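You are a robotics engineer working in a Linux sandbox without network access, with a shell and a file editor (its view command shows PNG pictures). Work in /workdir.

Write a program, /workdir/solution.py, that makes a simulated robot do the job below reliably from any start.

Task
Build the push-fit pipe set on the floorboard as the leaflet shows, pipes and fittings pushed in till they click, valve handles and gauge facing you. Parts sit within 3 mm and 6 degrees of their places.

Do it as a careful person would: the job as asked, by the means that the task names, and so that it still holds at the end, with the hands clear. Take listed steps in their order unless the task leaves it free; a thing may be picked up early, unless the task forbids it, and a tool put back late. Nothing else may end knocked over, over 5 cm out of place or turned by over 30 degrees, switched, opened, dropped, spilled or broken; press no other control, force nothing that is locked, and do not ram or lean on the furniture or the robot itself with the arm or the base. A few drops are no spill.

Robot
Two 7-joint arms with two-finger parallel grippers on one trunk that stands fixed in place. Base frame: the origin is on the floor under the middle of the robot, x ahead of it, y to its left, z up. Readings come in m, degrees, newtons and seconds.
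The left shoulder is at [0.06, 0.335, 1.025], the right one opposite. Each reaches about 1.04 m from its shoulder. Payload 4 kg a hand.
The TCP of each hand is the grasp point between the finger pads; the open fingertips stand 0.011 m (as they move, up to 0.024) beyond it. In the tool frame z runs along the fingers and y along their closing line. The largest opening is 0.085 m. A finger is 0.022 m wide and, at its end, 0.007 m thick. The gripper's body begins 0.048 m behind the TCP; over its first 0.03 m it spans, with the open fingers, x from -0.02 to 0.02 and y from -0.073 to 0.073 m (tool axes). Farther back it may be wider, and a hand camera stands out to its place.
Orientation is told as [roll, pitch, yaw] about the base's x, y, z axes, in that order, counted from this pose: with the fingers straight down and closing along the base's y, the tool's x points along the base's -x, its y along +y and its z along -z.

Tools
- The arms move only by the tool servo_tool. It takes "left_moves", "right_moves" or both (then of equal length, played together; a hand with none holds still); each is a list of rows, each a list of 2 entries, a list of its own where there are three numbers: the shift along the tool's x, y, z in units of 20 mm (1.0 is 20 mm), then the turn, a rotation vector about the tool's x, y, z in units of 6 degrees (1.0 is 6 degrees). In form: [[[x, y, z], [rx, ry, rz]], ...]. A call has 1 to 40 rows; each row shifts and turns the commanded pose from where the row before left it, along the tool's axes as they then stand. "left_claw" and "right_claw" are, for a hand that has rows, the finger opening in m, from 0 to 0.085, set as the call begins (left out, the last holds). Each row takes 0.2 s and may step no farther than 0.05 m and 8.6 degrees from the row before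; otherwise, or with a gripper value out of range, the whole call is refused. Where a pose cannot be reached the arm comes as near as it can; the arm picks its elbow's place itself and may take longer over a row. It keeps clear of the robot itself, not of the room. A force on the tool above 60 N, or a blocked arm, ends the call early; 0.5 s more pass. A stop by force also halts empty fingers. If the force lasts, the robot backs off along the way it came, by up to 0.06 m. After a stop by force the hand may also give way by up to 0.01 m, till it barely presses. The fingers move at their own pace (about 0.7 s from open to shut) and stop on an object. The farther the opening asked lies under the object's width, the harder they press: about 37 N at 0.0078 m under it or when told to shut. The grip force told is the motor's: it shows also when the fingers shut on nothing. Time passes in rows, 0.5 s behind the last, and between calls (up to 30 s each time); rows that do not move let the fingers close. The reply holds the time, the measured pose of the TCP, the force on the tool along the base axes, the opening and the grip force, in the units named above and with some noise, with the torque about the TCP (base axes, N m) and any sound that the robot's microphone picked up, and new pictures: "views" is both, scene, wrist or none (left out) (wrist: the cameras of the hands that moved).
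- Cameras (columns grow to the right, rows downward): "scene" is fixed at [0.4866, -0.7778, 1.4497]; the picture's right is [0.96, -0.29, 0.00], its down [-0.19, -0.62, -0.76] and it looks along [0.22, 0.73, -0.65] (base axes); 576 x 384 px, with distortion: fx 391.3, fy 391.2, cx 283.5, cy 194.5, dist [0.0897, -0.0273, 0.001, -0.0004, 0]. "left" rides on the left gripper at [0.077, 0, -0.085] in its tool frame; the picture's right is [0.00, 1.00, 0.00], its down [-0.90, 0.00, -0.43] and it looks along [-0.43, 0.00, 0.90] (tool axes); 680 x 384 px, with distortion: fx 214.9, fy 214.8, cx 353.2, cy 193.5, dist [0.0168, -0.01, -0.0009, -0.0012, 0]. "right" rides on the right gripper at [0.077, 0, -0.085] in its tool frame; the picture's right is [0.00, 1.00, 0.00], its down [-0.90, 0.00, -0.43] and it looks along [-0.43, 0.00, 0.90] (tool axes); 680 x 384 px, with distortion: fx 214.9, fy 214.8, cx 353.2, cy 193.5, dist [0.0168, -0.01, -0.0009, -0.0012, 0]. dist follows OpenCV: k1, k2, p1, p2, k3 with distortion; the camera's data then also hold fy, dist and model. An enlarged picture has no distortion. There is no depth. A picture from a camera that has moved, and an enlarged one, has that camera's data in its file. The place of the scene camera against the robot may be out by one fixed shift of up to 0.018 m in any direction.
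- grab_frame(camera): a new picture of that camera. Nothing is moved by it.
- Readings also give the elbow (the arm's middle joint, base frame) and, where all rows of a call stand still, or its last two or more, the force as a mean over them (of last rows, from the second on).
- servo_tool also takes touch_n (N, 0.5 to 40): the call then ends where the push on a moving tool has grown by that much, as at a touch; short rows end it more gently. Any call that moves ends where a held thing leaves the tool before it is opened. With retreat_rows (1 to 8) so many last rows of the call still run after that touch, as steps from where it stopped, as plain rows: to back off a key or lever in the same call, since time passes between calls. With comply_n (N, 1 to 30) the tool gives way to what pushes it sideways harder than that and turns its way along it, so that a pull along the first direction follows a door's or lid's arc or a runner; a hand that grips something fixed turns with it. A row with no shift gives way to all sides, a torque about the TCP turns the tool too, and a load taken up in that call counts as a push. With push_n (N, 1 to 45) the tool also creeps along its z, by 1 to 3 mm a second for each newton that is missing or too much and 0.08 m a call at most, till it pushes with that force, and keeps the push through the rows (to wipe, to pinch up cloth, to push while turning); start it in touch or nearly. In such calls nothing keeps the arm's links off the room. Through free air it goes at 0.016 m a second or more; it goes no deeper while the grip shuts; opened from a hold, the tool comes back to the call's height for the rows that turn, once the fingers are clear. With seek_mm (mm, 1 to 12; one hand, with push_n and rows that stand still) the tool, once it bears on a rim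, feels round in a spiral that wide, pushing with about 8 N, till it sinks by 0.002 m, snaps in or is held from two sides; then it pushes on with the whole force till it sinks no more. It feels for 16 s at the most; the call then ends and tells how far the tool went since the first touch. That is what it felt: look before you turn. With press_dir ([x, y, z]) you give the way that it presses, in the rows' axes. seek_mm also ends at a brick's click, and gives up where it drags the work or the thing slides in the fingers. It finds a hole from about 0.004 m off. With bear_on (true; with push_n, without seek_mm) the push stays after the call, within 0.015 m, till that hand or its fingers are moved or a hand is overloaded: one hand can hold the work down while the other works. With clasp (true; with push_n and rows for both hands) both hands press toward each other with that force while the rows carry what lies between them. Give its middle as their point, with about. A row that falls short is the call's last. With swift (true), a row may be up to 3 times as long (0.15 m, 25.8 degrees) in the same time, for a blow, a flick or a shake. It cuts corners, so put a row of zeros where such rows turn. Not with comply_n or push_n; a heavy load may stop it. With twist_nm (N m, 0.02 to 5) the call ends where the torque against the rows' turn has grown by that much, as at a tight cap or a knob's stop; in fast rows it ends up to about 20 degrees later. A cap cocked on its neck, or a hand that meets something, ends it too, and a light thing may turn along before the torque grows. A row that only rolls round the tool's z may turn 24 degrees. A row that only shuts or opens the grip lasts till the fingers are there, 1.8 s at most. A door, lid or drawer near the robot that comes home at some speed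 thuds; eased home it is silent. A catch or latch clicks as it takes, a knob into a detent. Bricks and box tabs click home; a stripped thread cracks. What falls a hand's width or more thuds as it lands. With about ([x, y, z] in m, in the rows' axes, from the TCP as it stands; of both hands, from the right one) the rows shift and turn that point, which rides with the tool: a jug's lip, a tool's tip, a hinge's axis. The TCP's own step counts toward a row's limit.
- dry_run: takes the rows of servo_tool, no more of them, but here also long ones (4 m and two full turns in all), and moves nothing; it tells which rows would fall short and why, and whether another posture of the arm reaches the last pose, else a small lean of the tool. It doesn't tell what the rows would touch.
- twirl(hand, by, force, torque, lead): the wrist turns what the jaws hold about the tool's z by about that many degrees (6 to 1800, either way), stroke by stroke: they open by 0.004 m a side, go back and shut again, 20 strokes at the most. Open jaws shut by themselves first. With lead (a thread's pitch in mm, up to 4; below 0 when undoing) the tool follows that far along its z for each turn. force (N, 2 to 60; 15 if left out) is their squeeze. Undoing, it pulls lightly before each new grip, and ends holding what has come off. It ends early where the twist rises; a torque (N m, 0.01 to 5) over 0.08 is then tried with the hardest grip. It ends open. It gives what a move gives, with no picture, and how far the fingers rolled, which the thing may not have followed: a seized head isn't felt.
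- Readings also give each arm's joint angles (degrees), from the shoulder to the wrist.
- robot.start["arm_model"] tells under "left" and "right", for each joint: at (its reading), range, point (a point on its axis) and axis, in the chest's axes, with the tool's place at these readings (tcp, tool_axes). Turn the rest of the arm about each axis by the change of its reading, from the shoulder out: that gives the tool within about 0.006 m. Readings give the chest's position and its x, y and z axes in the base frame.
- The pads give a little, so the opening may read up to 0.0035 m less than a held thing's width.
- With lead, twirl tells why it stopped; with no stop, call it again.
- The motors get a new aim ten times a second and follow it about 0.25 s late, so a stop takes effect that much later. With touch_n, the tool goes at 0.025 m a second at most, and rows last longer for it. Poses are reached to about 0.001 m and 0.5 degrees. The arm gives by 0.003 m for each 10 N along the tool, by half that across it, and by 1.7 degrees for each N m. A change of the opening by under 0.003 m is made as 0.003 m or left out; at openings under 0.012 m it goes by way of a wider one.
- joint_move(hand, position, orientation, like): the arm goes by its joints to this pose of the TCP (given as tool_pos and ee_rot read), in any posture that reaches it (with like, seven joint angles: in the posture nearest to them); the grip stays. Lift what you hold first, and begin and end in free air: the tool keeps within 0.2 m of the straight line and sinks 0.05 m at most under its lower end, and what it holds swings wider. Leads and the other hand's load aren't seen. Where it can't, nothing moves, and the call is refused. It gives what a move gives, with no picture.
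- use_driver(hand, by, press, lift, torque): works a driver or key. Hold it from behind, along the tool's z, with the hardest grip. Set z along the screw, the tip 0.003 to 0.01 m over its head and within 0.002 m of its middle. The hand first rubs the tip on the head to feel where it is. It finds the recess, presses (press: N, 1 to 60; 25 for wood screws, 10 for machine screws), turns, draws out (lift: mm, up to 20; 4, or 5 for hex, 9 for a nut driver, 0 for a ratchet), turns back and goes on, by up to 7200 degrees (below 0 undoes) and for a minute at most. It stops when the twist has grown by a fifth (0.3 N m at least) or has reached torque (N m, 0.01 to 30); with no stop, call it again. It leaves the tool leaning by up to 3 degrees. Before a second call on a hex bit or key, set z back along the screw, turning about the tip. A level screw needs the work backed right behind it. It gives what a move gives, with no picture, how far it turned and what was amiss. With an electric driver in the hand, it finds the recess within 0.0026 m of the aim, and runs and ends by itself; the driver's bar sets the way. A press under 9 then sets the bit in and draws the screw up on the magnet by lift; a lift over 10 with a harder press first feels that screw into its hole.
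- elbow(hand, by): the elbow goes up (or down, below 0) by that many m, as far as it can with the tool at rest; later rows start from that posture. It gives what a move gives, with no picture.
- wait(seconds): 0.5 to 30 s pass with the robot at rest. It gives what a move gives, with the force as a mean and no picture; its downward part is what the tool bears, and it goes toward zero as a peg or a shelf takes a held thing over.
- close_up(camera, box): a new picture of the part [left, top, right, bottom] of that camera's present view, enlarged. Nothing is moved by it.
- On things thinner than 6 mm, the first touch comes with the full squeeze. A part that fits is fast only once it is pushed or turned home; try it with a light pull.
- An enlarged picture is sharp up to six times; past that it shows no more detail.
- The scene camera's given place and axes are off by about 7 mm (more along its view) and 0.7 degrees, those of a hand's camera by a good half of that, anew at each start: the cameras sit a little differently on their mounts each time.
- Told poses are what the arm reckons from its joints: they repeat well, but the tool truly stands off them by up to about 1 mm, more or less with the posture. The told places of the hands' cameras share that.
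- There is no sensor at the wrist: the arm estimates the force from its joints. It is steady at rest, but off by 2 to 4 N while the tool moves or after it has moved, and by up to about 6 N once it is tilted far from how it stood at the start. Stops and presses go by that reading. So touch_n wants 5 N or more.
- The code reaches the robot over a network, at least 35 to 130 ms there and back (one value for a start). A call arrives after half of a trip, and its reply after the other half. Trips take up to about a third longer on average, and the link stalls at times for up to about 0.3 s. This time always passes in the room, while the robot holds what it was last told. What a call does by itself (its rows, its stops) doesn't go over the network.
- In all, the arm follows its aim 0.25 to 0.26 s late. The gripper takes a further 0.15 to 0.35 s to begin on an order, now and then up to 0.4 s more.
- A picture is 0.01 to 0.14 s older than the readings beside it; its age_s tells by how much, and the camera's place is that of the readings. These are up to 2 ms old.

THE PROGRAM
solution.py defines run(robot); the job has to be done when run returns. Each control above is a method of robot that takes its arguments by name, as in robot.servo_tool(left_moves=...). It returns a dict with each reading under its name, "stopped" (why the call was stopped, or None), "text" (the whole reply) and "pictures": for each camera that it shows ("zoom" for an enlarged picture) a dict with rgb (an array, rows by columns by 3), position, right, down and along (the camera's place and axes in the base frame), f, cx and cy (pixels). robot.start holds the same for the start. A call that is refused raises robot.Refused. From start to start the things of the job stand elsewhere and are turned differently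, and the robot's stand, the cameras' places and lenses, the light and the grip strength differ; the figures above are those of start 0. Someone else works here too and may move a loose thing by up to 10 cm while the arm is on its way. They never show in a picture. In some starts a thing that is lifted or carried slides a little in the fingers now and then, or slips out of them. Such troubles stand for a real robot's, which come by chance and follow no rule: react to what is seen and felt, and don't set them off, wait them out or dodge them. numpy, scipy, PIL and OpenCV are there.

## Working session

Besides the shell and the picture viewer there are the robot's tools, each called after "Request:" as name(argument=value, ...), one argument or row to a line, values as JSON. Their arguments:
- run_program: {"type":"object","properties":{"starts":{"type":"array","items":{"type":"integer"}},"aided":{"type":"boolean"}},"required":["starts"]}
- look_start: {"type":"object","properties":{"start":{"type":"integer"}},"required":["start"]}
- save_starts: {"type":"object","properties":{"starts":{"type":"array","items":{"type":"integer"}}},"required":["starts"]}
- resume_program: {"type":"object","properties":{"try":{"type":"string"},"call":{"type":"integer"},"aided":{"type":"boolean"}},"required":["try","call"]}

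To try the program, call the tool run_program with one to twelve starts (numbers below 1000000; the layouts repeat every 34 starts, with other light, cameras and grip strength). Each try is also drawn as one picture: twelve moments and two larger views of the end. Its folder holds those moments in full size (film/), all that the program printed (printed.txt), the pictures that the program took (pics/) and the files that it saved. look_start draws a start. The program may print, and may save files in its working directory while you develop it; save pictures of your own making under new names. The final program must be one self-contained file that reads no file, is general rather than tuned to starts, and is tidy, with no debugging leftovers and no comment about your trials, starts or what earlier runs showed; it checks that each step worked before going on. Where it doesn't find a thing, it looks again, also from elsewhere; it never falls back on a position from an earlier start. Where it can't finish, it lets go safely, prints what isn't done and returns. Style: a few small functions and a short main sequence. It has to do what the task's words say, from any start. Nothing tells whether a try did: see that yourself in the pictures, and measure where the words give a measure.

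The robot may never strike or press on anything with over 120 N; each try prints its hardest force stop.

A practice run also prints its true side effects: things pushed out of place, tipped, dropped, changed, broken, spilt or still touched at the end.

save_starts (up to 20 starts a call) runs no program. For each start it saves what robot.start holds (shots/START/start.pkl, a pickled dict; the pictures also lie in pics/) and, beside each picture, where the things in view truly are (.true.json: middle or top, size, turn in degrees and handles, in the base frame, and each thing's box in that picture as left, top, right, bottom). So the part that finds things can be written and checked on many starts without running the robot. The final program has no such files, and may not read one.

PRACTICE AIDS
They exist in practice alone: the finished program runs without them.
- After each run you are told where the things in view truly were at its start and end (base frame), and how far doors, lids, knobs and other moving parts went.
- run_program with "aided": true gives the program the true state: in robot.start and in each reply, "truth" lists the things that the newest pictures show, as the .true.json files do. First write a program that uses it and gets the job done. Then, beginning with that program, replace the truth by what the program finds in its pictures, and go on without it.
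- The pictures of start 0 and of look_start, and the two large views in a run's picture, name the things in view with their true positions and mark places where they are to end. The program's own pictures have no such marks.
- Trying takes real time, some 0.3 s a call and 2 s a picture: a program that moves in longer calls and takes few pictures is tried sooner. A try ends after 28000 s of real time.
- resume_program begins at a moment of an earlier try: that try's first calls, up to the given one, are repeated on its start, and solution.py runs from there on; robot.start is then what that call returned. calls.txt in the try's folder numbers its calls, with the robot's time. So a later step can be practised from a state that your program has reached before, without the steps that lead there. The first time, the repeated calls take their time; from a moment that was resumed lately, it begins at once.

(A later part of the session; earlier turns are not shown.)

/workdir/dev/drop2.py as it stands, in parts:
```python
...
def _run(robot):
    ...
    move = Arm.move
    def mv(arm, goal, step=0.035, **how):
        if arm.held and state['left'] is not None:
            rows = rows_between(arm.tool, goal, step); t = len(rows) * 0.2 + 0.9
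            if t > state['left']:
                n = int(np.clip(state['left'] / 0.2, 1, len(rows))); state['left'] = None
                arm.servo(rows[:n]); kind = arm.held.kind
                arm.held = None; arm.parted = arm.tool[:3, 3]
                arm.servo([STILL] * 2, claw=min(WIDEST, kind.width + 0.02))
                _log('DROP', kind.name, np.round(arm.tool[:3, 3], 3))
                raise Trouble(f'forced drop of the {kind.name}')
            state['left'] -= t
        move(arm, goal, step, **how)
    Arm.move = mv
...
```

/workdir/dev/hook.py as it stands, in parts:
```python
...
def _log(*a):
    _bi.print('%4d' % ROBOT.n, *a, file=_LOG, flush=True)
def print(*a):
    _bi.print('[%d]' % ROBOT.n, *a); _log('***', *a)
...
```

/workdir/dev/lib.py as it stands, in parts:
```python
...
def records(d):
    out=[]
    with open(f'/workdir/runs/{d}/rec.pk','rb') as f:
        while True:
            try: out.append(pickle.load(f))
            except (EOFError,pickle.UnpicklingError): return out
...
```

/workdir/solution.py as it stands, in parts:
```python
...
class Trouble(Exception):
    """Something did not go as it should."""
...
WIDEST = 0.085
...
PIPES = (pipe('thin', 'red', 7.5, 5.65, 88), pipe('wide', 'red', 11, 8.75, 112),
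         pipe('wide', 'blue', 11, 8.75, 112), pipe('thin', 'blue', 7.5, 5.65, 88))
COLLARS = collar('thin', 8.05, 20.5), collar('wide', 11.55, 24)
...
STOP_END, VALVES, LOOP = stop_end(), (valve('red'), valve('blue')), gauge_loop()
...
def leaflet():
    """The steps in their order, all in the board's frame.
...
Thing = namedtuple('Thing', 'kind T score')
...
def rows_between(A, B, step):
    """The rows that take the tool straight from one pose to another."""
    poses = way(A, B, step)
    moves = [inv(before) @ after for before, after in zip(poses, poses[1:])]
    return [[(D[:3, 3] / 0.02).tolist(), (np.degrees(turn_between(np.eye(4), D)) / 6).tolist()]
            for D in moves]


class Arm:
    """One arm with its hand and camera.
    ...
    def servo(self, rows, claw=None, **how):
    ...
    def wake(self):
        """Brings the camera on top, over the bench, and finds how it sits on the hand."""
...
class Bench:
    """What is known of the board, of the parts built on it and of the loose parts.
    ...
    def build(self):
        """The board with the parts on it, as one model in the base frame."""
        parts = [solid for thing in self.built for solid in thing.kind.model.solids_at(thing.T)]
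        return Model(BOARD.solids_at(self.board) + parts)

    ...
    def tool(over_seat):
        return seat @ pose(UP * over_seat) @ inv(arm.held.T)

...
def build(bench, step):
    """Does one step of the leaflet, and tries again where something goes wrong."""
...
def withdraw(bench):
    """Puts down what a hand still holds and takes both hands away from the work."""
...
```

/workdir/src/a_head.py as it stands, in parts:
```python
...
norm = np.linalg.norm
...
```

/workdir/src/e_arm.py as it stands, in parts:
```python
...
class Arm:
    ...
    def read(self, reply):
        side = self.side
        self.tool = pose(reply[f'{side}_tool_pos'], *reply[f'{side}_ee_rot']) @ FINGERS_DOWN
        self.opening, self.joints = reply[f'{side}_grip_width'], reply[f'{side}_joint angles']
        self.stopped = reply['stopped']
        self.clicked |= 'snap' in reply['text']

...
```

```bash
cd /workdir && awk '$1>=120 && $1<=135' runs/034_start82/log.txt | cut -c1-150; echo; awk '$1>=218 && $1<=275' runs/034_start81/log.txt | cut -c1-150;  echo; awk '$1>=126 && $1<=175' runs/034_start83/log.txt | cut -c1-150; grep -h -B1 -A1 SEEK runs/034*/log.txt | cut -c1-110
```

```text
 121    pick     0.82 d[-0.4 -0.5  0.7] r[-0. -0. -0.]
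 123    feel short 0.5  F[ 0.3 -0.2  2.3] 
 124    fingers 0.0
 125    fingers 57.2
 125 *** the left hand missed the thin collar
 132    examine  0.77 thin collar seed [851. 393. 745.] at [851. 393. 746.] tilt 0 TRUE off [-0.  1.  1.] tilt 0 yaw -97 (4s)
 132 thin collar at [851. 393. 746.] score 0.77 tilt 0: left direct cost 1.0 l25 y-6 r-0
 135    pick     0.88 d[-0.1 -0.  -0.3] r[-0. -0. -0.]

 219    inspect  0.84 d[0.2 0.  0.2] r[ 0.2 -0.1  0. ]
 220    aim      0.88 d[ 0.4  1.4 -0.1] r[-0.  0. -0.]
 220 OFFSET [ 3.3 -1. ]
 222    inspect  0.87 d[-0.  0.  0.] r[ 0.2 -0.2  0. ]
 224    feel short 47.6 touch F[ 0.8 -0.8  2.6] foot[ 707.  -146.7  847.2]
 224 *** the right hand did not get the thin collar in
 226    inspect  0.41 d[-2.2 -0.1 -1.8] r[-0.1  0.9 -0. ]
 227    aim      0.84 d[ 0.6  1.3 -0.1] r[-0.  0.  0.]
 229    inspect  0.40 d[2.  0.1 0.3] r[-0.1 -0.6 -0. ]
 231    feel short 44.0 touch F[ 2.4 -1.5  3.4] foot[ 704.8 -146.5  843.7]
 231 *** the right hand did not get the thin collar in
 233    inspect  0.42 d[-2.1 -0.1 -0.1] r[-0. -0.  0.]
 234    aim      0.88 d[ 0.5  1.6 -0.1] r[-0.  0.  0.]
 236    inspect  0.42 d[ 0.  -0.  -0.1] r[-0.   0.4  0. ]
 238    feel short 43.7 touch F[-0.4 -1.8  2.3] foot[ 703.5 -147.3  843.4]
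 238 *** the right hand did not get the thin collar in
 238    set down at [ 592. -269.  743.] tilt 0 l25 y-0 r-0
 240    inspect  0.43 d[ 0.  -0.  -0.1] r[-0. -0.  0.]
 242    feel short 2.4  F[-1.5 -2.4  5.4] foot[ 591.4 -267.9  740.9]
 243    fingers 54.0
 255    examine  0.72 thin collar seed [ 588. -265.  769.] at [ 594. -269.  745.] tilt 1 TRUE off [-1.  1.  0.] tilt 0 yaw -123 (5s)
 255 thin collar at [ 594. -269.  745.] score 0.72 tilt 1: right direct cost 1.3 l44 y4 r0
 258    pick     0.86 d[ 0.3  0.9 -0.4] r[ 0. -0. -0.]
 260    feel short 0.3  F[ 1.  -2.6  2.3] 
 261    fingers 40.8
 264    inspect  0.79 d[ 0.4 -0.   0.1] r[-0.  -0.7  0. ]
 265    aim      0.89 d[ 0.2  2.2 -0.1] r[-0.  0.  0.]
 267    inspect  0.86 d[ 0.  -0.   0.1] r[ 0.  -0.3  0. ]
 269    feel short 0.7  F[ 2.8 -3.2  2.8] foot[ 703.4 -146.4  799.1]
 270    fingers 54.4
 272    settle   0.78 d[ 0.4  0.1 -2.2] r[0. 0. 0.]

 127    inspect  0.84 d[0.  0.  0.2] r[-0.1  0.2  0. ]
 128    aim      0.96 d[ 0.1 -0.  -0. ] r[0. 0. 0.]
 128 OFFSET [ 3.6 -1.7]
 130    inspect  0.79 d[-0.   0.  -0.1] r[-0.  -0.2 -0. ]
 132    feel short 49.0 touch F[ 0.3 -1.4  1.2] foot[709.3  86.8 847. ]
 132 *** the left hand did not get the thin collar in
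 134    inspect  0.40 d[-1.5  0.1 -0.5] r[0.1 4.1 0. ]
 135    aim      0.94 d[ 0.2  0.1 -0. ] r[ 0.  0. -0.]
 137    inspect  0.45 d[-0.  -0.1 -0.4] r[ 0.1  1.4 -0. ]
 139    feel short 46.5 touch F[-1.5  2.2  2. ] foot[705.   87.9 844.4]
 139 *** the left hand did not get the thin collar in
 141    inspect  0.42 d[ 0.  -0.  -0.1] r[0.  0.5 0. ]
 142    aim      0.91 d[ 0.2  0.1 -0. ] r[ 0.  0. -0.]
 144    inspect  0.43 d[-0.   0.  -0.1] r[ 0.1 -0.   0. ]
 146    feel short 46.4 touch F[-0.7  0.1  1.7] foot[705.3  88.1 844.3]
 146 *** the left hand did not get the thin collar in
 146    set down at [683. 390. 741.] tilt 0 l31 y-0 r0
 148    inspect  0.44 d[0.  0.  0.1] r[ 0.1  0.2 -0. ]
 150    feel short 10.5 touch F[ 0.4 -0.4  1.9] foot[684.5 390.2 747.4]
 151    fingers 54.0
 161    examine  0.73 thin collar seed [677. 390. 767.] at [686. 390. 744.] tilt 1 TRUE off [-0. -0. -1.] tilt 0 yaw -121 (4s)
 161 thin collar at [686. 390. 744.] score 0.73 tilt 1: left direct cost 1.2 l45 y-1 r0
 164    pick     0.87 d[-0.4  0.1  1.2] r[ 0.  0. -0.]
 166    feel short 0.5  F[1.2 1.1 2.2] 
 167    fingers 40.8
 170    inspect  0.87 d[ 0.3  0.  -0. ] r[ 0.1  0.5 -0. ]
 171    aim      0.93 d[ 0.  -0.3 -0. ] r[-0.  0. -0.]
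 173    inspect  0.87 d[0. 0. 0.] r[ 0.  -0.1  0. ]
 175    feel short 0.4  F[ 0.9 -0.8  3. ] foot[705.   88.  798.1]
 432    feel short 19.0 touch F[ 0.8 -1.7  2.1] foot[ 704.8 -143.3  852.7]
 433    SEEK F[ 1.1 -1.2  3.1] foot[ 703.8 -147.5  835. ] stopped in row 10 (right hand): it sank and bears ag
 435    press clicks 1 F[ 4.8 -0.5  1.8] foot[ 703.6 -147.1  833.5] 
--
 455    feel short 24.2 touch F[-0.6 -2.1  2.8] foot[702.7  18.  878.3]
 456    SEEK F[ 1.  -1.7  2.6] foot[705.3  13.8 855.6] stopped in row 10 (right hand): it sank and bears again
 457    inspect  0.73 d[ 0.1  0.  -0. ] r[ 0.  -0.5 -0. ]
--
 379    feel short 21.7 touch F[-0.5  0.   1.2] foot[708.7  88.9 853.5]
 380    SEEK F[-0.4 -0.8  0.9] foot[705.   88.8 835.2] stopped in row 10 (right hand): it sank and bears again
 382    press clicks 1 F[3.6 2.8 2.2] foot[704.4  87.9 833.7] 
--
 404    feel short 21.4 touch F[-0.7 -1.6 -0.2] foot[ 707.8 -148.8  853.2]
 405    SEEK F[-0.2 -0.2  0.8] foot[ 704.5 -148.6  835.1] stopped in row 10 (right hand): it sank and bears ag
 407    press clicks 1 F[2.9 0.  2.5] foot[ 703.9 -148.5  833.4] 
--
 463    feel short 16.7 touch F[-0.8 -1.3  0.5] foot[ 706.  -148.6  848.4]
 464    SEEK F[2.3 0.6 1.7] foot[ 704.9 -148.7  835.8] stopped in row 10 (right hand): it sank and bears again
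 466    press clicks 1 F[ 4.5 -1.   1.2] foot[ 705.6 -148.3  834.2] 
--
 485    feel short 26.4 touch F[-0.9 -2.5  2.5] foot[710.5  13.9 878.7]
 486    SEEK F[ 0.7 -1.5  1.1] foot[705.3  13.2 856.3] stopped in row 10 (right hand): it sank and bears again
 487    inspect  0.74 d[ 0.  0. -0.] r[-0.1  0.  -0. ]
--
 509    feel short 25.9 touch F[ 0.5 -1.3  2.6] foot[702.6 -75.4 878.3]
 510    SEEK F[-2.7 -1.5  2.9] foot[705.8 -73.  856.1] stopped in row 10 (right hand): it sank and bears again
 511    inspect  0.72 d[-0. -0.  0.] r[ 0.   0.1 -0.1]
--
 532    feel short 20.7 touch F[ 0.5 -2.4  1.1] foot[707.6 -28.3 923.6]
 533    SEEK F[ 1.8 10.6  7.5] foot[704.8 -32.7 908.2] 
 536    press clicks 1 F[ 3.6 -0.6  0.5] foot[706.6 -33.  899.6] 
```

```bash
cd /workdir && cat > dev/drop5.py <<'E'


# forced drops in motion, somewhere along the first carry of a step
import random as _random
def _run(robot):
    rnd = _random.Random(); state = {'armed': False}
    move = Arm.move
    def mv(arm, goal, step=0.035, via=(), **how):
        if arm.held and len(via) and state['armed']:
            state['armed'] = False
            rows = [row for A, B in zip((arm.tool, *via), (*via, goal)) for row in rows_between(A, B, step)]
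            n = min(40, rnd.randrange(len(rows)))
            n = max(0, n - 2)
            if n: arm.servo(rows[:n])
            kind = arm.held.kind; arm.held = None; at = arm.part_at = arm.tool[:3, 3]
            arm.servo(rows[n:n + 4], claw=min(WIDEST, kind.width + 0.012)); arm.parted = arm.tool[:3, 3]
            _log('DROP', kind.name, np.round(at, 3), np.round(arm.tool[:3, 3], 3), n, len(rows))
            raise Trouble(f'forced drop of the {kind.name}')
        move(arm, goal, step, via, **how)
    Arm.move = mv
    arms, steps = [Arm(robot, side) for side in ('left', 'right')], leaflet()
    for arm in arms:
        arm.wake()
    bench = Bench(arms, steps)
    for i, step in enumerate(steps):
        state['armed'] = rnd.random() < (0.25 if step.kind in COLLARS else 0.75)
        try:
            build(bench, step)
        except Trouble as t:
            print('FAILED', t); withdraw(bench)
            if step.kind in PIPES or step.kind in VALVES: break
            bench.built.append(Thing(step.kind, bench.board @ step.seat, 1))
    withdraw(bench)
E
sed -i 's/^    def mv(arm, goal, step=0.035, \*\*how):/    def mv(arm, goal, step=0.035, via=(), **how):/; s/^        move(arm, goal, step, \*\*how)/        move(arm, goal, step, via, **how)/' dev/drop2.py
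cat src/*.py dev/hook.py dev/drop5.py > solution.py
```

```text
(no output)
```

Request:
run_program(
  starts=[84,85,86,87,102,103,104,105],
  aided=true,
)

```text
start 84: the program ran to its end; ended at 683 s after 363 calls; force stops 0; side effects: pf pipe on the floor; picture: runs/035_start84/film.png
truly, at the start (base frame, m): thin pipe collar middle [0.776, 0.397, 0.745], turned -107.0 degrees; thin pipe insert middle [0.642, 0.267, 0.762], turned -90.0 degrees; wide pipe collar middle [0.604, -0.265, 0.745], turned -82.0 degrees; wide pipe insert middle [0.698, 0.197, 0.762], turned -90.0 degrees; wide pipe collar middle [0.586, 0.37, 0.745], turned -79.0 degrees; wide pipe insert middle [0.698, 0.267, 0.762], turned -90.0 degrees; thin pipe collar middle [0.617, -0.381, 0.745], turned -96.0 degrees; thin pipe insert middle [0.642, 0.197, 0.762], turned -90.0 degrees; thin red pipe middle [0.775, 0.225, 0.79], turned -90.0 degrees; push-fit stop end middle [0.692, -0.467, 0.755], turned -95.0 degrees; wide red pipe middle [0.835, 0.315, 0.802], turned -90.0 degrees; red service valve middle [0.696, -0.343, 0.776], turned -113.0 degrees; wide blue pipe middle [0.835, 0.225, 0.802], turned -90.0 degrees; blue service valve middle [0.72, -0.231, 0.776], turned -119.0 degrees; thin blue pipe middle [0.775, 0.315, 0.79], turned -90.0 degrees; push-fit stop end middle [0.763, -0.319, 0.755], turned -69.0 degrees
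truly, at the end (base frame, m): thin pipe collar middle [0.776, 0.397, 0.745], turned -107.0 degrees; thin pipe insert middle [0.642, 0.267, 0.762], turned -90.0 degrees; wide pipe collar middle [0.604, -0.265, 0.745], turned -82.0 degrees; wide pipe insert middle [0.698, 0.197, 0.762], turned -90.0 degrees; wide pipe collar middle [0.586, 0.37, 0.745], turned -79.0 degrees; wide pipe insert middle [0.698, 0.267, 0.762], turned -90.0 degrees; thin pipe collar middle [0.617, -0.381, 0.745], turned -96.0 degrees; thin pipe insert middle [0.642, 0.197, 0.762], turned -90.0 degrees; thin red pipe middle [0.705, 0.088, 0.808], turned -70.0 degrees; push-fit stop end middle [0.692, -0.467, 0.755], turned -95.0 degrees; wide red pipe middle [0.705, 0.013, 0.82], turned -144.0 degrees; red service valve middle [0.696, -0.343, 0.776], turned -113.0 degrees; wide blue pipe middle [0.705, -0.073, 0.82], turned -123.0 degrees; blue service valve middle [0.72, -0.231, 0.776], turned -119.0 degrees; thin blue pipe middle [0.405, -0.352, 0.008], turned -123.0 degrees; push-fit stop end middle [0.763, -0.319, 0.755], turned -69.0 degrees
[44] forced drop of the thin red pipe
[125] forced drop of the wide red pipe
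[162] forced drop of the wide blue pipe
[219] forced drop of the thin blue pipe
[362] FAILED the thin blue pipe could not be fitted
[363] cpu 198 s

start 85: the program ran to its end; ended at 690 s after 236 calls; force stops 0; side effects: none; picture: runs/035_start85/film.png
truly, at the start (base frame, m): thin pipe collar middle [0.786, 0.383, 0.745], turned -92.0 degrees; thin pipe insert middle [0.642, 0.267, 0.762], turned -90.0 degrees; wide pipe collar middle [0.599, -0.221, 0.745], turned -93.0 degrees; wide pipe insert middle [0.698, 0.197, 0.762], turned -90.0 degrees; wide pipe collar middle [0.583, 0.295, 0.745], turned -93.0 degrees; wide pipe insert middle [0.698, 0.267, 0.762], turned -90.0 degrees; thin pipe collar middle [0.748, -0.251, 0.745], turned -109.0 degrees; thin pipe insert middle [0.642, 0.197, 0.762], turned -90.0 degrees; thin red pipe middle [0.775, 0.225, 0.79], turned -90.0 degrees; push-fit stop end middle [0.654, -0.425, 0.755], turned -113.0 degrees; wide red pipe middle [0.835, 0.315, 0.802], turned -90.0 degrees; red service valve middle [0.737, -0.336, 0.776], turned -123.0 degrees; wide blue pipe middle [0.835, 0.225, 0.802], turned -90.0 degrees; blue service valve middle [0.6, -0.138, 0.776], turned -60.0 degrees; thin blue pipe middle [0.775, 0.315, 0.79], turned -90.0 degrees; push-fit stop end middle [0.6, -0.451, 0.755], turned -69.0 degrees
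truly, at the end (base frame, m): thin pipe collar middle [0.786, 0.383, 0.745], turned -92.0 degrees; thin pipe insert middle [0.642, 0.267, 0.762], turned -90.0 degrees; wide pipe collar middle [0.599, -0.221, 0.745], turned -93.0 degrees; wide pipe insert middle [0.698, 0.197, 0.762], turned -90.0 degrees; wide pipe collar middle [0.583, 0.295, 0.745], turned -93.0 degrees; wide pipe insert middle [0.698, 0.267, 0.762], turned -90.0 degrees; thin pipe collar middle [0.748, -0.251, 0.745], turned -109.0 degrees; thin pipe insert middle [0.642, 0.197, 0.762], turned -90.0 degrees; thin red pipe middle [0.735, 0.179, 0.748], turned 169.0 degrees; push-fit stop end middle [0.654, -0.425, 0.755], turned -113.0 degrees; wide red pipe middle [0.835, 0.315, 0.802], turned -90.0 degrees; red service valve middle [0.737, -0.336, 0.776], turned -123.0 degrees; wide blue pipe middle [0.835, 0.225, 0.802], turned -90.0 degrees; blue service valve middle [0.6, -0.138, 0.776], turned -60.0 degrees; thin blue pipe middle [0.775, 0.315, 0.79], turned -90.0 degrees; push-fit stop end middle [0.6, -0.451, 0.755], turned -69.0 degrees
[44] forced drop of the thin red pipe
[71] the left hand met something on its way to the thin red pipe
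[87] the left hand met something on its way to the thin red pipe
[103] the left hand met something on its way to the thin red pipe
[133] the left hand met something on its way to the thin red pipe
[177] the left hand met something on its way to the thin red pipe
[190] the left hand does not reach [0.73 0.15 0.8 ]
[191] the left hand does not reach [0.74 0.15 0.85]
[207] the left hand met something on its way to the thin red pipe
[234] the left hand does not reach [0.73 0.15 0.8 ]
[234] FAILED the thin red pipe could not be fitted
[235] the left hand does not reach [0.74 0.15 0.86]
[236] cpu 367 s

start 86: the program ran to its end; ended at 509 s after 245 calls; force stops 0; side effects: pf pipe on the floor; picture: runs/035_start86/film.png
truly, at the start (base frame, m): thin pipe collar middle [0.706, 0.339, 0.745], turned -78.0 degrees; thin pipe insert middle [0.642, 0.267, 0.762], turned -90.0 degrees; wide pipe collar middle [0.558, -0.136, 0.745], turned -91.0 degrees; wide pipe insert middle [0.698, 0.197, 0.762], turned -90.0 degrees; wide pipe collar middle [0.566, 0.321, 0.745], turned -71.0 degrees; wide pipe insert middle [0.698, 0.267, 0.762], turned -90.0 degrees; thin pipe collar middle [0.634, -0.312, 0.745], turned -113.0 degrees; thin pipe insert middle [0.642, 0.197, 0.762], turned -90.0 degrees; thin red pipe middle [0.775, 0.225, 0.79], turned -90.0 degrees; push-fit stop end middle [0.737, -0.329, 0.755], turned -122.0 degrees; wide red pipe middle [0.835, 0.315, 0.802], turned -90.0 degrees; red service valve middle [0.822, -0.225, 0.776], turned -104.0 degrees; wide blue pipe middle [0.835, 0.225, 0.802], turned -90.0 degrees; blue service valve middle [0.738, -0.227, 0.776], turned -63.0 degrees; thin blue pipe middle [0.775, 0.315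, 0.79], turned -90.0 degrees; push-fit stop end middle [0.591, -0.392, 0.755], turned -119.0 degrees
truly, at the end (base frame, m): thin pipe collar middle [0.706, 0.339, 0.745], turned -78.0 degrees; thin pipe insert middle [0.642, 0.267, 0.762], turned -90.0 degrees; wide pipe collar middle [0.558, -0.136, 0.745], turned -91.0 degrees; wide pipe insert middle [0.698, 0.197, 0.762], turned -90.0 degrees; wide pipe collar middle [0.566, 0.321, 0.745], turned -71.0 degrees; wide pipe insert middle [0.698, 0.267, 0.762], turned -90.0 degrees; thin pipe collar middle [0.634, -0.312, 0.745], turned -113.0 degrees; thin pipe insert middle [0.645, 0.196, 0.763], turned -82.0 degrees; thin red pipe middle [0.705, 0.088, 0.808], turned 87.0 degrees; push-fit stop end middle [0.737, -0.329, 0.755], turned -122.0 degrees; wide red pipe middle [0.748, -0.201, 0.011], turned 44.0 degrees; red service valve middle [0.822, -0.225, 0.776], turned -104.0 degrees; wide blue pipe middle [0.835, 0.225, 0.802], turned -90.0 degrees; blue service valve middle [0.738, -0.227, 0.776], turned -63.0 degrees; thin blue pipe middle [0.775, 0.315, 0.79], turned -90.0 degrees; push-fit stop end middle [0.591, -0.392, 0.755], turned -119.0 degrees
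[43] forced drop of the thin red pipe
[115] forced drop of the wide red pipe
[244] FAILED the wide red pipe could not be fitted
[245] cpu 189 s

start 87: the program ran to its end; ended at 1961 s after 970 calls; force stops 0; side effects: pf valve red is still touched; picture: runs/035_start87/film.png
truly, at the start (base frame, m): thin pipe collar middle [0.703, 0.398, 0.745], turned -78.0 degrees; thin pipe insert middle [0.642, 0.267, 0.762], turned -90.0 degrees; wide pipe collar middle [0.605, -0.18, 0.745], turned -76.0 degrees; wide pipe insert middle [0.698, 0.197, 0.762], turned -90.0 degrees; wide pipe collar middle [0.568, 0.348, 0.745], turned -96.0 degrees; wide pipe insert middle [0.698, 0.267, 0.762], turned -90.0 degrees; thin pipe collar middle [0.607, -0.268, 0.745], turned -69.0 degrees; thin pipe insert middle [0.642, 0.197, 0.762], turned -90.0 degrees; thin red pipe middle [0.775, 0.225, 0.79], turned -90.0 degrees; push-fit stop end middle [0.558, -0.429, 0.755], turned -98.0 degrees; wide red pipe middle [0.835, 0.315, 0.802], turned -90.0 degrees; red service valve middle [0.697, -0.342, 0.776], turned -113.0 degrees; wide blue pipe middle [0.835, 0.225, 0.802], turned -90.0 degrees; blue service valve middle [0.727, -0.239, 0.776], turned -118.0 degrees; thin blue pipe middle [0.775, 0.315, 0.79], turned -90.0 degrees; push-fit stop end middle [0.713, -0.418, 0.755], turned -84.0 degrees
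truly, at the end (base frame, m): thin pipe collar middle [0.705, -0.149, 0.803], turned -72.0 degrees; thin pipe insert middle [0.705, 0.088, 0.84], turned -90.0 degrees; wide pipe collar middle [0.705, 0.012, 0.803], turned -76.0 degrees; wide pipe insert middle [0.705, 0.013, 0.864], turned -145.0 degrees; wide pipe collar middle [0.704, -0.073, 0.803], turned -63.0 degrees; wide pipe insert middle [0.705, -0.073, 0.864], turned -99.0 degrees; thin pipe collar middle [0.705, 0.088, 0.803], turned 5.0 degrees; thin pipe insert middle [0.678, 0.103, 0.746], turned -92.0 degrees; thin red pipe middle [0.705, 0.088, 0.808], turned -95.0 degrees; push-fit stop end middle [0.705, -0.148, 0.85], turned 169.0 degrees; wide red pipe middle [0.705, 0.013, 0.82], turned -90.0 degrees; red service valve middle [0.17, -0.035, 0.063], turned -13.0 degrees; wide blue pipe middle [0.705, -0.073, 0.82], turned -91.0 degrees; blue service valve middle [0.727, -0.239, 0.776], turned -118.0 degrees; thin blue pipe middle [0.705, -0.148, 0.808], turned 139.0 degrees; push-fit stop end middle [0.705, 0.088, 0.85], turned 16.0 degrees
[43] forced drop of the thin red pipe
[101] forced drop of the wide blue pipe
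[138] forced drop of the thin blue pipe
[199] forced drop of the thin collar
[237] forced drop of the wide collar
[280] forced drop of the wide collar
[387] forced drop of the thin insert
[447] forced drop of the wide insert
[687] FAILED the thin insert could not be fitted
[699] forced drop of the stop end
[783] forced drop of the stop end
[820] forced drop of the red valve
[969] FAILED the red valve could not be fitted
[970] cpu 638 s

start 102: the program ran to its end; ended at 2121 s after 1066 calls; force stops 1, the hardest at 60 N; side effects: none; picture: runs/035_start102/film.png
truly, at the start (base frame, m): thin pipe collar middle [0.705, 0.357, 0.745], turned -92.0 degrees; thin pipe insert middle [0.642, 0.267, 0.762], turned -90.0 degrees; wide pipe collar middle [0.597, -0.189, 0.745], turned -73.0 degrees; wide pipe insert middle [0.698, 0.197, 0.762], turned -90.0 degrees; wide pipe collar middle [0.57, 0.299, 0.745], turned -97.0 degrees; wide pipe insert middle [0.698, 0.267, 0.762], turned -90.0 degrees; thin pipe collar middle [0.662, -0.389, 0.745], turned -92.0 degrees; thin pipe insert middle [0.642, 0.197, 0.762], turned -90.0 degrees; thin red pipe middle [0.775, 0.225, 0.79], turned -90.0 degrees; push-fit stop end middle [0.773, -0.465, 0.755], turned -100.0 degrees; wide red pipe middle [0.835, 0.315, 0.802], turned -90.0 degrees; red service valve middle [0.74, -0.365, 0.776], turned -108.0 degrees; wide blue pipe middle [0.835, 0.225, 0.802], turned -90.0 degrees; blue service valve middle [0.698, -0.215, 0.776], turned -123.0 degrees; thin blue pipe middle [0.775, 0.315, 0.79], turned -90.0 degrees; push-fit stop end middle [0.734, -0.302, 0.755], turned -88.0 degrees
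truly, at the end (base frame, m): thin pipe collar middle [0.705, 0.088, 0.803], turned -108.0 degrees; thin pipe insert middle [0.705, -0.148, 0.84], turned -124.0 degrees; wide pipe collar middle [0.705, 0.013, 0.803], turned -74.0 degrees; wide pipe insert middle [0.705, 0.013, 0.864], turned -147.0 degrees; wide pipe collar middle [0.705, -0.074, 0.803], turned -99.0 degrees; wide pipe insert middle [0.705, -0.073, 0.864], turned -85.0 degrees; thin pipe collar middle [0.705, -0.149, 0.803], turned -78.0 degrees; thin pipe insert middle [0.705, 0.088, 0.84], turned -82.0 degrees; thin red pipe middle [0.705, 0.088, 0.808], turned -155.0 degrees; push-fit stop end middle [0.705, -0.148, 0.85], turned -112.0 degrees; wide red pipe middle [0.705, 0.013, 0.82], turned -156.0 degrees; red service valve middle [0.698, 0.013, 0.891], turned -88.0 degrees; wide blue pipe middle [0.705, -0.073, 0.82], turned -35.0 degrees; blue service valve middle [0.176, -0.13, 0.061], turned 1.0 degrees; thin blue pipe middle [0.705, -0.148, 0.808], turned -90.0 degrees; push-fit stop end middle [0.705, 0.088, 0.85], turned 129.0 degrees
[44] forced drop of the thin red pipe
[123] forced drop of the wide red pipe
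[184] forced drop of the wide blue pipe
[241] forced drop of the thin blue pipe
[299] forced drop of the wide collar
[384] forced drop of the thin insert
[440] forced drop of the wide insert
[521] forced drop of the wide insert
[562] forced drop of the thin insert
[577] the right hand met something on its way to the thin insert
[594] the left hand met something on its way to the thin insert
[609] the left hand was stopped: stopped in row 5 (left hand): the force on the tool passed its limit at 60 N (the readings are from after the stop); the commanded pose is now the measured one
[630] the right hand does not see the thin insert clearly in its fingers
[737] forced drop of the stop end
[806] forced drop of the stop end
[846] forced drop of the red valve
[916] forced drop of the blue valve
[1065] FAILED the blue valve could not be fitted
[1066] cpu 896 s

start 103: the program ran to its end; ended at 1009 s after 349 calls; force stops 1, the hardest at 60 N; side effects: none; picture: runs/035_start103/film.png
truly, at the start (base frame, m): thin pipe collar middle [0.724, 0.35, 0.745], turned -92.0 degrees; thin pipe insert middle [0.642, 0.267, 0.762], turned -90.0 degrees; wide pipe collar middle [0.607, -0.241, 0.745], turned -116.0 degrees; wide pipe insert middle [0.698, 0.197, 0.762], turned -90.0 degrees; wide pipe collar middle [0.604, 0.325, 0.745], turned -92.0 degrees; wide pipe insert middle [0.698, 0.267, 0.762], turned -90.0 degrees; thin pipe collar middle [0.624, -0.323, 0.745], turned -84.0 degrees; thin pipe insert middle [0.642, 0.197, 0.762], turned -90.0 degrees; thin red pipe middle [0.775, 0.225, 0.79], turned -90.0 degrees; push-fit stop end middle [0.567, -0.338, 0.755], turned -64.0 degrees; wide red pipe middle [0.835, 0.315, 0.802],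 turned -90.0 degrees; red service valve middle [0.709, -0.34, 0.776], turned -64.0 degrees; wide blue pipe middle [0.835, 0.225, 0.802], turned -90.0 degrees; blue service valve middle [0.785, -0.175, 0.776], turned -104.0 degrees; thin blue pipe middle [0.775, 0.315, 0.79], turned -90.0 degrees; push-fit stop end middle [0.745, -0.46, 0.755], turned -70.0 degrees
truly, at the end (base frame, m): thin pipe collar middle [0.724, 0.35, 0.745], turned -92.0 degrees; thin pipe insert middle [0.642, 0.267, 0.762], turned -90.0 degrees; wide pipe collar middle [0.607, -0.241, 0.745], turned -116.0 degrees; wide pipe insert middle [0.698, 0.197, 0.762], turned -90.0 degrees; wide pipe collar middle [0.604, 0.325, 0.745], turned -92.0 degrees; wide pipe insert middle [0.698, 0.267, 0.762], turned -90.0 degrees; thin pipe collar middle [0.624, -0.323, 0.745], turned -84.0 degrees; thin pipe insert middle [0.642, 0.197, 0.762], turned -90.0 degrees; thin red pipe middle [0.705, 0.088, 0.808], turned -163.0 degrees; push-fit stop end middle [0.567, -0.338, 0.755], turned -64.0 degrees; wide red pipe middle [0.705, 0.013, 0.82], turned -25.0 degrees; red service valve middle [0.709, -0.34, 0.776], turned -64.0 degrees; wide blue pipe middle [0.763, -0.007, 0.751], turned 169.0 degrees; blue service valve middle [0.785, -0.175, 0.776], turned -104.0 degrees; thin blue pipe middle [0.775, 0.315, 0.79], turned -90.0 degrees; push-fit stop end middle [0.745, -0.46, 0.755], turned -70.0 degrees
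[44] forced drop of the thin red pipe
[104] forced drop of the wide red pipe
[163] forced drop of the wide blue pipe
[194] the right hand met something on its way to the wide blue pipe
[226] the right hand met something on its way to the wide blue pipe
[244] the right hand met something on its way to the wide blue pipe
[275] the right hand was stopped: stopped in row 5 (right hand): the force on the tool passed its limit at 60 N (the readings are from after the stop); the commanded pose is now the measured one
[292] the right hand does not reach [ 0.76 -0.05  0.8 ]
[293] the right hand does not reach [ 0.76 -0.05  0.92]
[310] the right hand does not reach [ 0.76 -0.05  0.8 ]
[311] the right hand does not reach [ 0.76 -0.05  0.92]
[328] the right hand does not reach [ 0.72 -0.08  0.8 ]
[329] the right hand does not reach [ 0.72 -0.07  0.86]
[346] the right hand does not reach [ 0.76 -0.05  0.8 ]
[346] FAILED the wide blue pipe could not be fitted
[347] the right hand does not reach [ 0.76 -0.05  0.92]
[349] cpu 797 s

start 104: the program ran to its end; ended at 1518 s after 795 calls; force stops 0; side effects: none; picture: runs/035_start104/film.png
truly, at the start (base frame, m): thin pipe collar middle [0.698, 0.351, 0.745], turned -57.0 degrees; thin pipe insert middle [0.642, 0.267, 0.762], turned -90.0 degrees; wide pipe collar middle [0.578, -0.237, 0.745], turned -116.0 degrees; wide pipe insert middle [0.698, 0.197, 0.762], turned -90.0 degrees; wide pipe collar middle [0.555, 0.378, 0.745], turned -88.0 degrees; wide pipe insert middle [0.698, 0.267, 0.762], turned -90.0 degrees; thin pipe collar middle [0.624, -0.37, 0.745], turned -98.0 degrees; thin pipe insert middle [0.642, 0.197, 0.762], turned -90.0 degrees; thin red pipe middle [0.775, 0.225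, 0.79], turned -90.0 degrees; push-fit stop end middle [0.556, -0.351, 0.755], turned -89.0 degrees; wide red pipe middle [0.835, 0.315, 0.802], turned -90.0 degrees; red service valve middle [0.762, -0.319, 0.776], turned -78.0 degrees; wide blue pipe middle [0.835, 0.225, 0.802], turned -90.0 degrees; blue service valve middle [0.772, -0.162, 0.776], turned -87.0 degrees; thin blue pipe middle [0.775, 0.315, 0.79], turned -90.0 degrees; push-fit stop end middle [0.687, -0.301, 0.755], turned -61.0 degrees
truly, at the end (base frame, m): thin pipe collar middle [0.705, 0.087, 0.803], turned -73.0 degrees; thin pipe insert middle [0.705, 0.088, 0.84], turned -89.0 degrees; wide pipe collar middle [0.705, 0.013, 0.803], turned -116.0 degrees; wide pipe insert middle [0.705, 0.013, 0.864], turned -90.0 degrees; wide pipe collar middle [0.705, -0.074, 0.803], turned -89.0 degrees; wide pipe insert middle [0.705, -0.073, 0.864], turned -7.0 degrees; thin pipe collar middle [0.705, -0.149, 0.803], turned -84.0 degrees; thin pipe insert middle [0.705, -0.148, 0.84], turned 102.0 degrees; thin red pipe middle [0.705, 0.088, 0.808], turned -87.0 degrees; push-fit stop end middle [0.705, -0.148, 0.85], turned -83.0 degrees; wide red pipe middle [0.705, 0.013, 0.82], turned -91.0 degrees; red service valve middle [0.698, 0.013, 0.891], turned -90.0 degrees; wide blue pipe middle [0.705, -0.073, 0.82], turned 38.0 degrees; blue service valve middle [0.698, -0.073, 0.891], turned -87.0 degrees; thin blue pipe middle [0.705, -0.148, 0.808], turned -94.0 degrees; push-fit stop end middle [0.705, 0.088, 0.85], turned -62.0 degrees
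[43] forced drop of the thin red pipe
[99] forced drop of the wide blue pipe
[181] forced drop of the thin blue pipe
[359] forced drop of the wide insert
[424] forced drop of the thin insert
[504] forced drop of the stop end
[543] forced drop of the red valve
[578] the right hand does not see the red valve clearly in its fingers
[646] forced drop of the blue valve
[660] the right hand met something on its way to the blue valve
[677] the right hand met something on its way to the blue valve
[766] forced drop of the gauge loop
[795] cpu 390 s

start 105: the program ran to its end; ended at 2385 s after 1196 calls; force stops 0; side effects: pf loop on the floor; picture: runs/035_start105/film.png
truly, at the start (base frame, m): thin pipe collar middle [0.58, 0.281, 0.745], turned -114.0 degrees; thin pipe insert middle [0.642, 0.267, 0.762], turned -90.0 degrees; wide pipe collar middle [0.564, -0.185, 0.745], turned -77.0 degrees; wide pipe insert middle [0.698, 0.197, 0.762], turned -90.0 degrees; wide pipe collar middle [0.757, 0.394, 0.745], turned -88.0 degrees; wide pipe insert middle [0.698, 0.267, 0.762], turned -90.0 degrees; thin pipe collar middle [0.641, -0.273, 0.745], turned -58.0 degrees; thin pipe insert middle [0.642, 0.197, 0.762], turned -90.0 degrees; thin red pipe middle [0.775, 0.225, 0.79], turned -90.0 degrees; push-fit stop end middle [0.559, -0.303, 0.755], turned -117.0 degrees; wide red pipe middle [0.835, 0.315, 0.802], turned -90.0 degrees; red service valve middle [0.827, -0.216, 0.776], turned -78.0 degrees; wide blue pipe middle [0.835, 0.225, 0.802], turned -90.0 degrees; blue service valve middle [0.728, -0.278, 0.776], turned -109.0 degrees; thin blue pipe middle [0.775, 0.315, 0.79], turned -90.0 degrees; push-fit stop end middle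 [0.662, -0.408, 0.755], turned -119.0 degrees
truly, at the end (base frame, m): thin pipe collar middle [0.705, 0.087, 0.803], turned 59.0 degrees; thin pipe insert middle [0.705, 0.088, 0.84], turned -77.0 degrees; wide pipe collar middle [0.705, 0.013, 0.803], turned -75.0 degrees; wide pipe insert middle [0.705, 0.013, 0.864], turned -91.0 degrees; wide pipe collar middle [0.705, -0.074, 0.803], turned -78.0 degrees; wide pipe insert middle [0.705, -0.073, 0.864], turned 140.0 degrees; thin pipe collar middle [0.705, -0.148, 0.803], turned -40.0 degrees; thin pipe insert middle [0.705, -0.148, 0.84], turned -173.0 degrees; thin red pipe middle [0.705, 0.088, 0.808], turned -84.0 degrees; push-fit stop end middle [0.705, 0.088, 0.85], turned -136.0 degrees; wide red pipe middle [0.705, 0.013, 0.82], turned -90.0 degrees; red service valve middle [0.698, 0.013, 0.891], turned -91.0 degrees; wide blue pipe middle [0.705, -0.073, 0.82], turned -100.0 degrees; blue service valve middle [0.698, -0.073, 0.891], turned -89.0 degrees; thin blue pipe middle [0.705, -0.148, 0.808], turned -90.0 degrees; push-fit stop end middle [0.705, -0.148, 0.85], turned -94.0 degrees
[44] forced drop of the thin red pipe
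[72] the left hand met something on its way to the thin red pipe
[88] the left hand met something on its way to the thin red pipe
[200] forced drop of the wide blue pipe
[259] forced drop of the thin collar
[322] forced drop of the wide collar
[413] forced drop of the thin insert
[483] the left hand does not see the thin insert where it was
[517] forced drop of the wide insert
[619] forced drop of the wide insert
[685] forced drop of the thin insert
[779] forced drop of the stop end
[822] forced drop of the stop end
[860] forced drop of the red valve
[942] forced drop of the blue valve
[979] the gauge loop slipped out of the fingers
[994] the gauge loop slipped out of the fingers
[1047] the gauge loop is not home
[1195] FAILED the gauge loop could not be fitted
[1196] cpu 704 s
```

```bash
cd /workdir && cat > dev/t26.py <<'E'
"""forced drops in motion: from where to where"""
exec(open('/workdir/dev/lib.py').read())
import re
NAMES={'thin collar': 'thin pipe collar', 'wide collar': 'wide pipe collar', 'thin insert': 'thin pipe insert', 'wide insert': 'wide pipe insert', 'stop end': 'push-fit stop end','red valve': 'red service valve', 'blue valve': 'blue service valve', 'gauge loop': 'copper test loop'}
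out=[]
for f in sorted(glob.glob(f'/workdir/runs/{sys.argv[1]}*/printed.txt')):
    d=f.split('/')[-2]; R=records(d)
    for n,name in re.findall(r'\[(\d+)\] forced drop of the (.*)',open(f).read()):
        n=int(n); tn=NAMES.get(name,name); _,k,r=R[n]; side='left' if 'left_moves' in k else 'right'
        get=lambda i:[t for t in R[i][2].get('truth') or [] if t['name']==tn]
        m=n-1
        while side+'_tool_pos' not in R[m][2]: m-=1
        p0=np.array(R[m][2][side+'_tool_pos']); p1=np.array(r[side+'_tool_pos'])
        before=sorted(get(m),key=lambda t:norm(t['centre']-p0)); others=before[1:]; tr=[]
        for i in range(n,min(n+9,len(R))):
            c=[t for t in get(i) if not any(norm(np.array(t['centre'])-o['centre'])<0.004 for o in others)]
            if c:
                t=min(c,key=lambda t:norm(t['centre']-p1)); e=np.round(np.array(t['centre'])*1000).astype(int)
                if not tr or norm(e-tr[-1][0])>4: tr.append((e,t.get('tilt'),round(R[i][2].get('clock',0)-R[m][2]['clock'],1)))
        if before: out.append('%-14s %s %4d foot %s v %s -> %s'%(name,d[9:],n,np.round(np.r_[before[0]['centre'][:2],before[0]['foot_top_z'][0]]*1000).astype(int),np.round((p1-p0)*1000).astype(int),' '.join('%s t%s @%s'%t for t in tr)))
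print('\n'.join(sorted(out,key=lambda s:(s[:14].split()[-1],s[:14]))))
E
python3 dev/t26.py 035 | cut -c1-200
```

```text
thin collar    105  259 foot [643 133 833] v [ 19 -34  37] -> [575 272 759] t117 @1.4 [586 241 745] t180 @2.5
thin collar    87  199 foot [641  65 855] v [20 23 18] -> [555 183 761] t85 @1.2 [524 235 745] t0 @2.4
wide collar    102  299 foot [ 597 -189  757] v [10 80  0] -> [ 608 -159  745] t0 @1.4
wide collar    105  322 foot [614 -25 815] v [34 29 80] -> [621 -17 745] t0 @2.1
wide collar    87  237 foot [ 605 -181  758] v [ 1 80  1] -> [ 605 -165  745] t0 @1.3
wide collar    87  280 foot [629 237 795] v [-20 -80  -1] -> [596 209 745] t0 @1.4
stop end       102  737 foot [ 624 -292  763] v [-20  81   1] -> [ 602 -252  754] t90 @1.4
stop end       102  806 foot [ 772 -464  779] v [-80  10 -21] -> [ 747 -467  755] t0 @1.6
stop end       104  504 foot [ 556 -350  750] v [60 60 10] -> [ 556 -347  755] t0 @1.5
stop end       105  779 foot [ 619 -245  757] v [ 1 80  0] -> [ 617 -172  755] t0 @1.5
stop end       105  822 foot [ 663 -408  750] v [-41  59   8] -> [ 658 -394  755] t0 @1.6
stop end       87  699 foot [633  59 877] v [25 30 -1] -> [630  94 754] t93 @1.1
stop end       87  783 foot [ 617 -200  781] v [24 44 74] -> [ 581 -152  755] t0 @1.4
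thin insert    102  384 foot [632 117 871] v [ 30 -29  -1] -> [638  84 759] t98 @1.2 [629  83 746] t85 @2.8
thin insert    102  562 foot [631 -72 790] v [  4 -47  43] -> [ 660 -131  751] t105 @1.4 [ 663 -134  746] t85 @2.8
thin insert    104  424 foot [630 198 773] v [50 81  0] -> [680 251 762] t85 @1.4
thin insert    105  413 foot [622 146 791] v [ 10 -30  81] -> [638 113 746] t85 @1.4
thin insert    105  685 foot [674 385 760] v [9 0 0] -> [714 388 746] t85 @1.4
thin insert    87  387 foot [635 103 853] v [ 25 -16  18] -> [677 102 748] t81 @1.2
wide insert    102  440 foot [698 197 766] v [-60   0  10] -> [730 196 754] t180 @1.6
wide insert    102  521 foot [617 136 772] v [  0 -80  -6] -> [619 130 754] t1 @1.4
wide insert    104  359 foot [698 267 766] v [-30 -59  30] -> [699 324 750] t84 @1.5
wide insert    105  517 foot [697 197 766] v [-59  -9  12] -> [688 188 765] t81 @1.6
wide insert    105  619 foot [627 168 777] v [-10 -81 -13] -> [626 108 750] t84 @1.3 [614  96 750] t84 @2.7
wide insert    87  447 foot [658 197 774] v [-39 -60   0] -> [646 204 765] t81 @1.4
thin blue pipe 102  241 foot [694 234 794] v [-70 -80  -1] -> [676 217 800] t1 @1.4
thin blue pipe 104  181 foot [676 215 796] v [-50 -70  -4] -> [613 129 747] t90 @1.4
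thin blue pipe 84  219 foot [ 626 -134  797] v [ 36 -14  20] -> [ 553 -251  750] t87 @1.4 [ 415 -336    8] t90 @2.8 [ 405 -352    8] t90 @7.2
thin blue pipe 87  138 foot [775 315 777] v [-60 -61  17] -> [765 281 775] t90 @1.6
thin red pipe  102   44 foot [755 205 786] v [-50 -61  30] -> [799 146 748] t90 @1.5
thin red pipe  103   44 foot [716 165 817] v [-55 -78   3] -> [671 179 764] t75 @1.4
thin red pipe  104   43 foot [776 226 787] v [-60 -60  31] -> [757 206 812] t0 @1.6
thin red pipe  105   44 foot [755 205 794] v [-59 -60  22] -> [735 250 748] t90 @1.5
thin red pipe  84   44 foot [744 195 805] v [-70 -70  13] -> [772 138 747] t90 @1.5
thin red pipe  85   44 foot [735 185 816] v [-70 -80   2] -> [735 220 748] t90 @1.6
thin red pipe  86   43 foot [775 225 786] v [-59 -60  30] -> [720 151 748] t90 @1.6
thin red pipe  87   43 foot [775 224 779] v [-39 -40  38] -> [775 224 790] t0 @1.6
wide blue pipe 102  184 foot [735 174 792] v [-80   0   9] -> [711 145 803] t35 @1.3
wide blue pipe 103  163 foot [795  85 778] v [  1 -80  -1] -> [808  -4 751] t90 @1.6
wide blue pipe 104   99 foot [774 175 787] v [-80   0   9] -> [832  61 751] t90 @1.5 [ 829 -135  751] t90 @3.2
wide blue pipe 105  200 foot [635 175 805] v [-10 -60 -26] -> [619 152 796] t3 @1.4
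wide blue pipe 84  162 foot [835 224 787] v [-81 -40   7] -> [805 188 774] t67 @1.4
wide blue pipe 87  101 foot [625  -4 777] v [  1 -61  40] -> [622 -29 797] t3 @1.4
wide red pipe  102  123 foot [625  36 803] v [ 36 -24  14] -> [603 -62 751] t90 @1.4 [578 -54 751] t90 @3.0
wide red pipe  103  104 foot [625 114 778] v [  0 -69  13] -> [630  41 777] t59 @1.5 [628  37 751] t90 @3.3
wide red pipe  84  125 foot [796 374 786] v [-81 -19  -8] -> [769 362 796] t1 @1.4
wide red pipe  86  115 foot [625 235 795] v [  1 -80   0] -> [587 136 752] t90 @1.4 [ 746 -200   11] t90 @3.2
blue valve     102  916 foot [ 614 -107  824] v [25 30 74] -> [ 431 -129  406] t57 @1.4 [ 176 -130   61] t90 @3.4
blue valve     104  646 foot [ 802 -202  783] v [-50 -49  26] -> [ 847 -246  760] t90 @1.5
blue valve     105  942 foot [ 668 -257  760] v [-59  50  -2] -> [ 642 -248  776] t0 @1.3
red valve      102  846 foot [ 609 -135  761] v [ 0 80 -1] -> [601 -83 755] t90 @1.3
red valve      104  543 foot [601 -21 777] v [14 27 95] -> [602 -90 766] t93 @1.4 [ 649 -118  755] t90 @4.9
red valve      105  860 foot [ 828 -216  750] v [-10  60   7] -> [ 866 -152  755] t90 @1.5
red valve      87  820 foot [620 -11 871] v [33 24 27] -> [466 -36 666] t151 @1.4 [170 -35  63] t90 @5.0
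```

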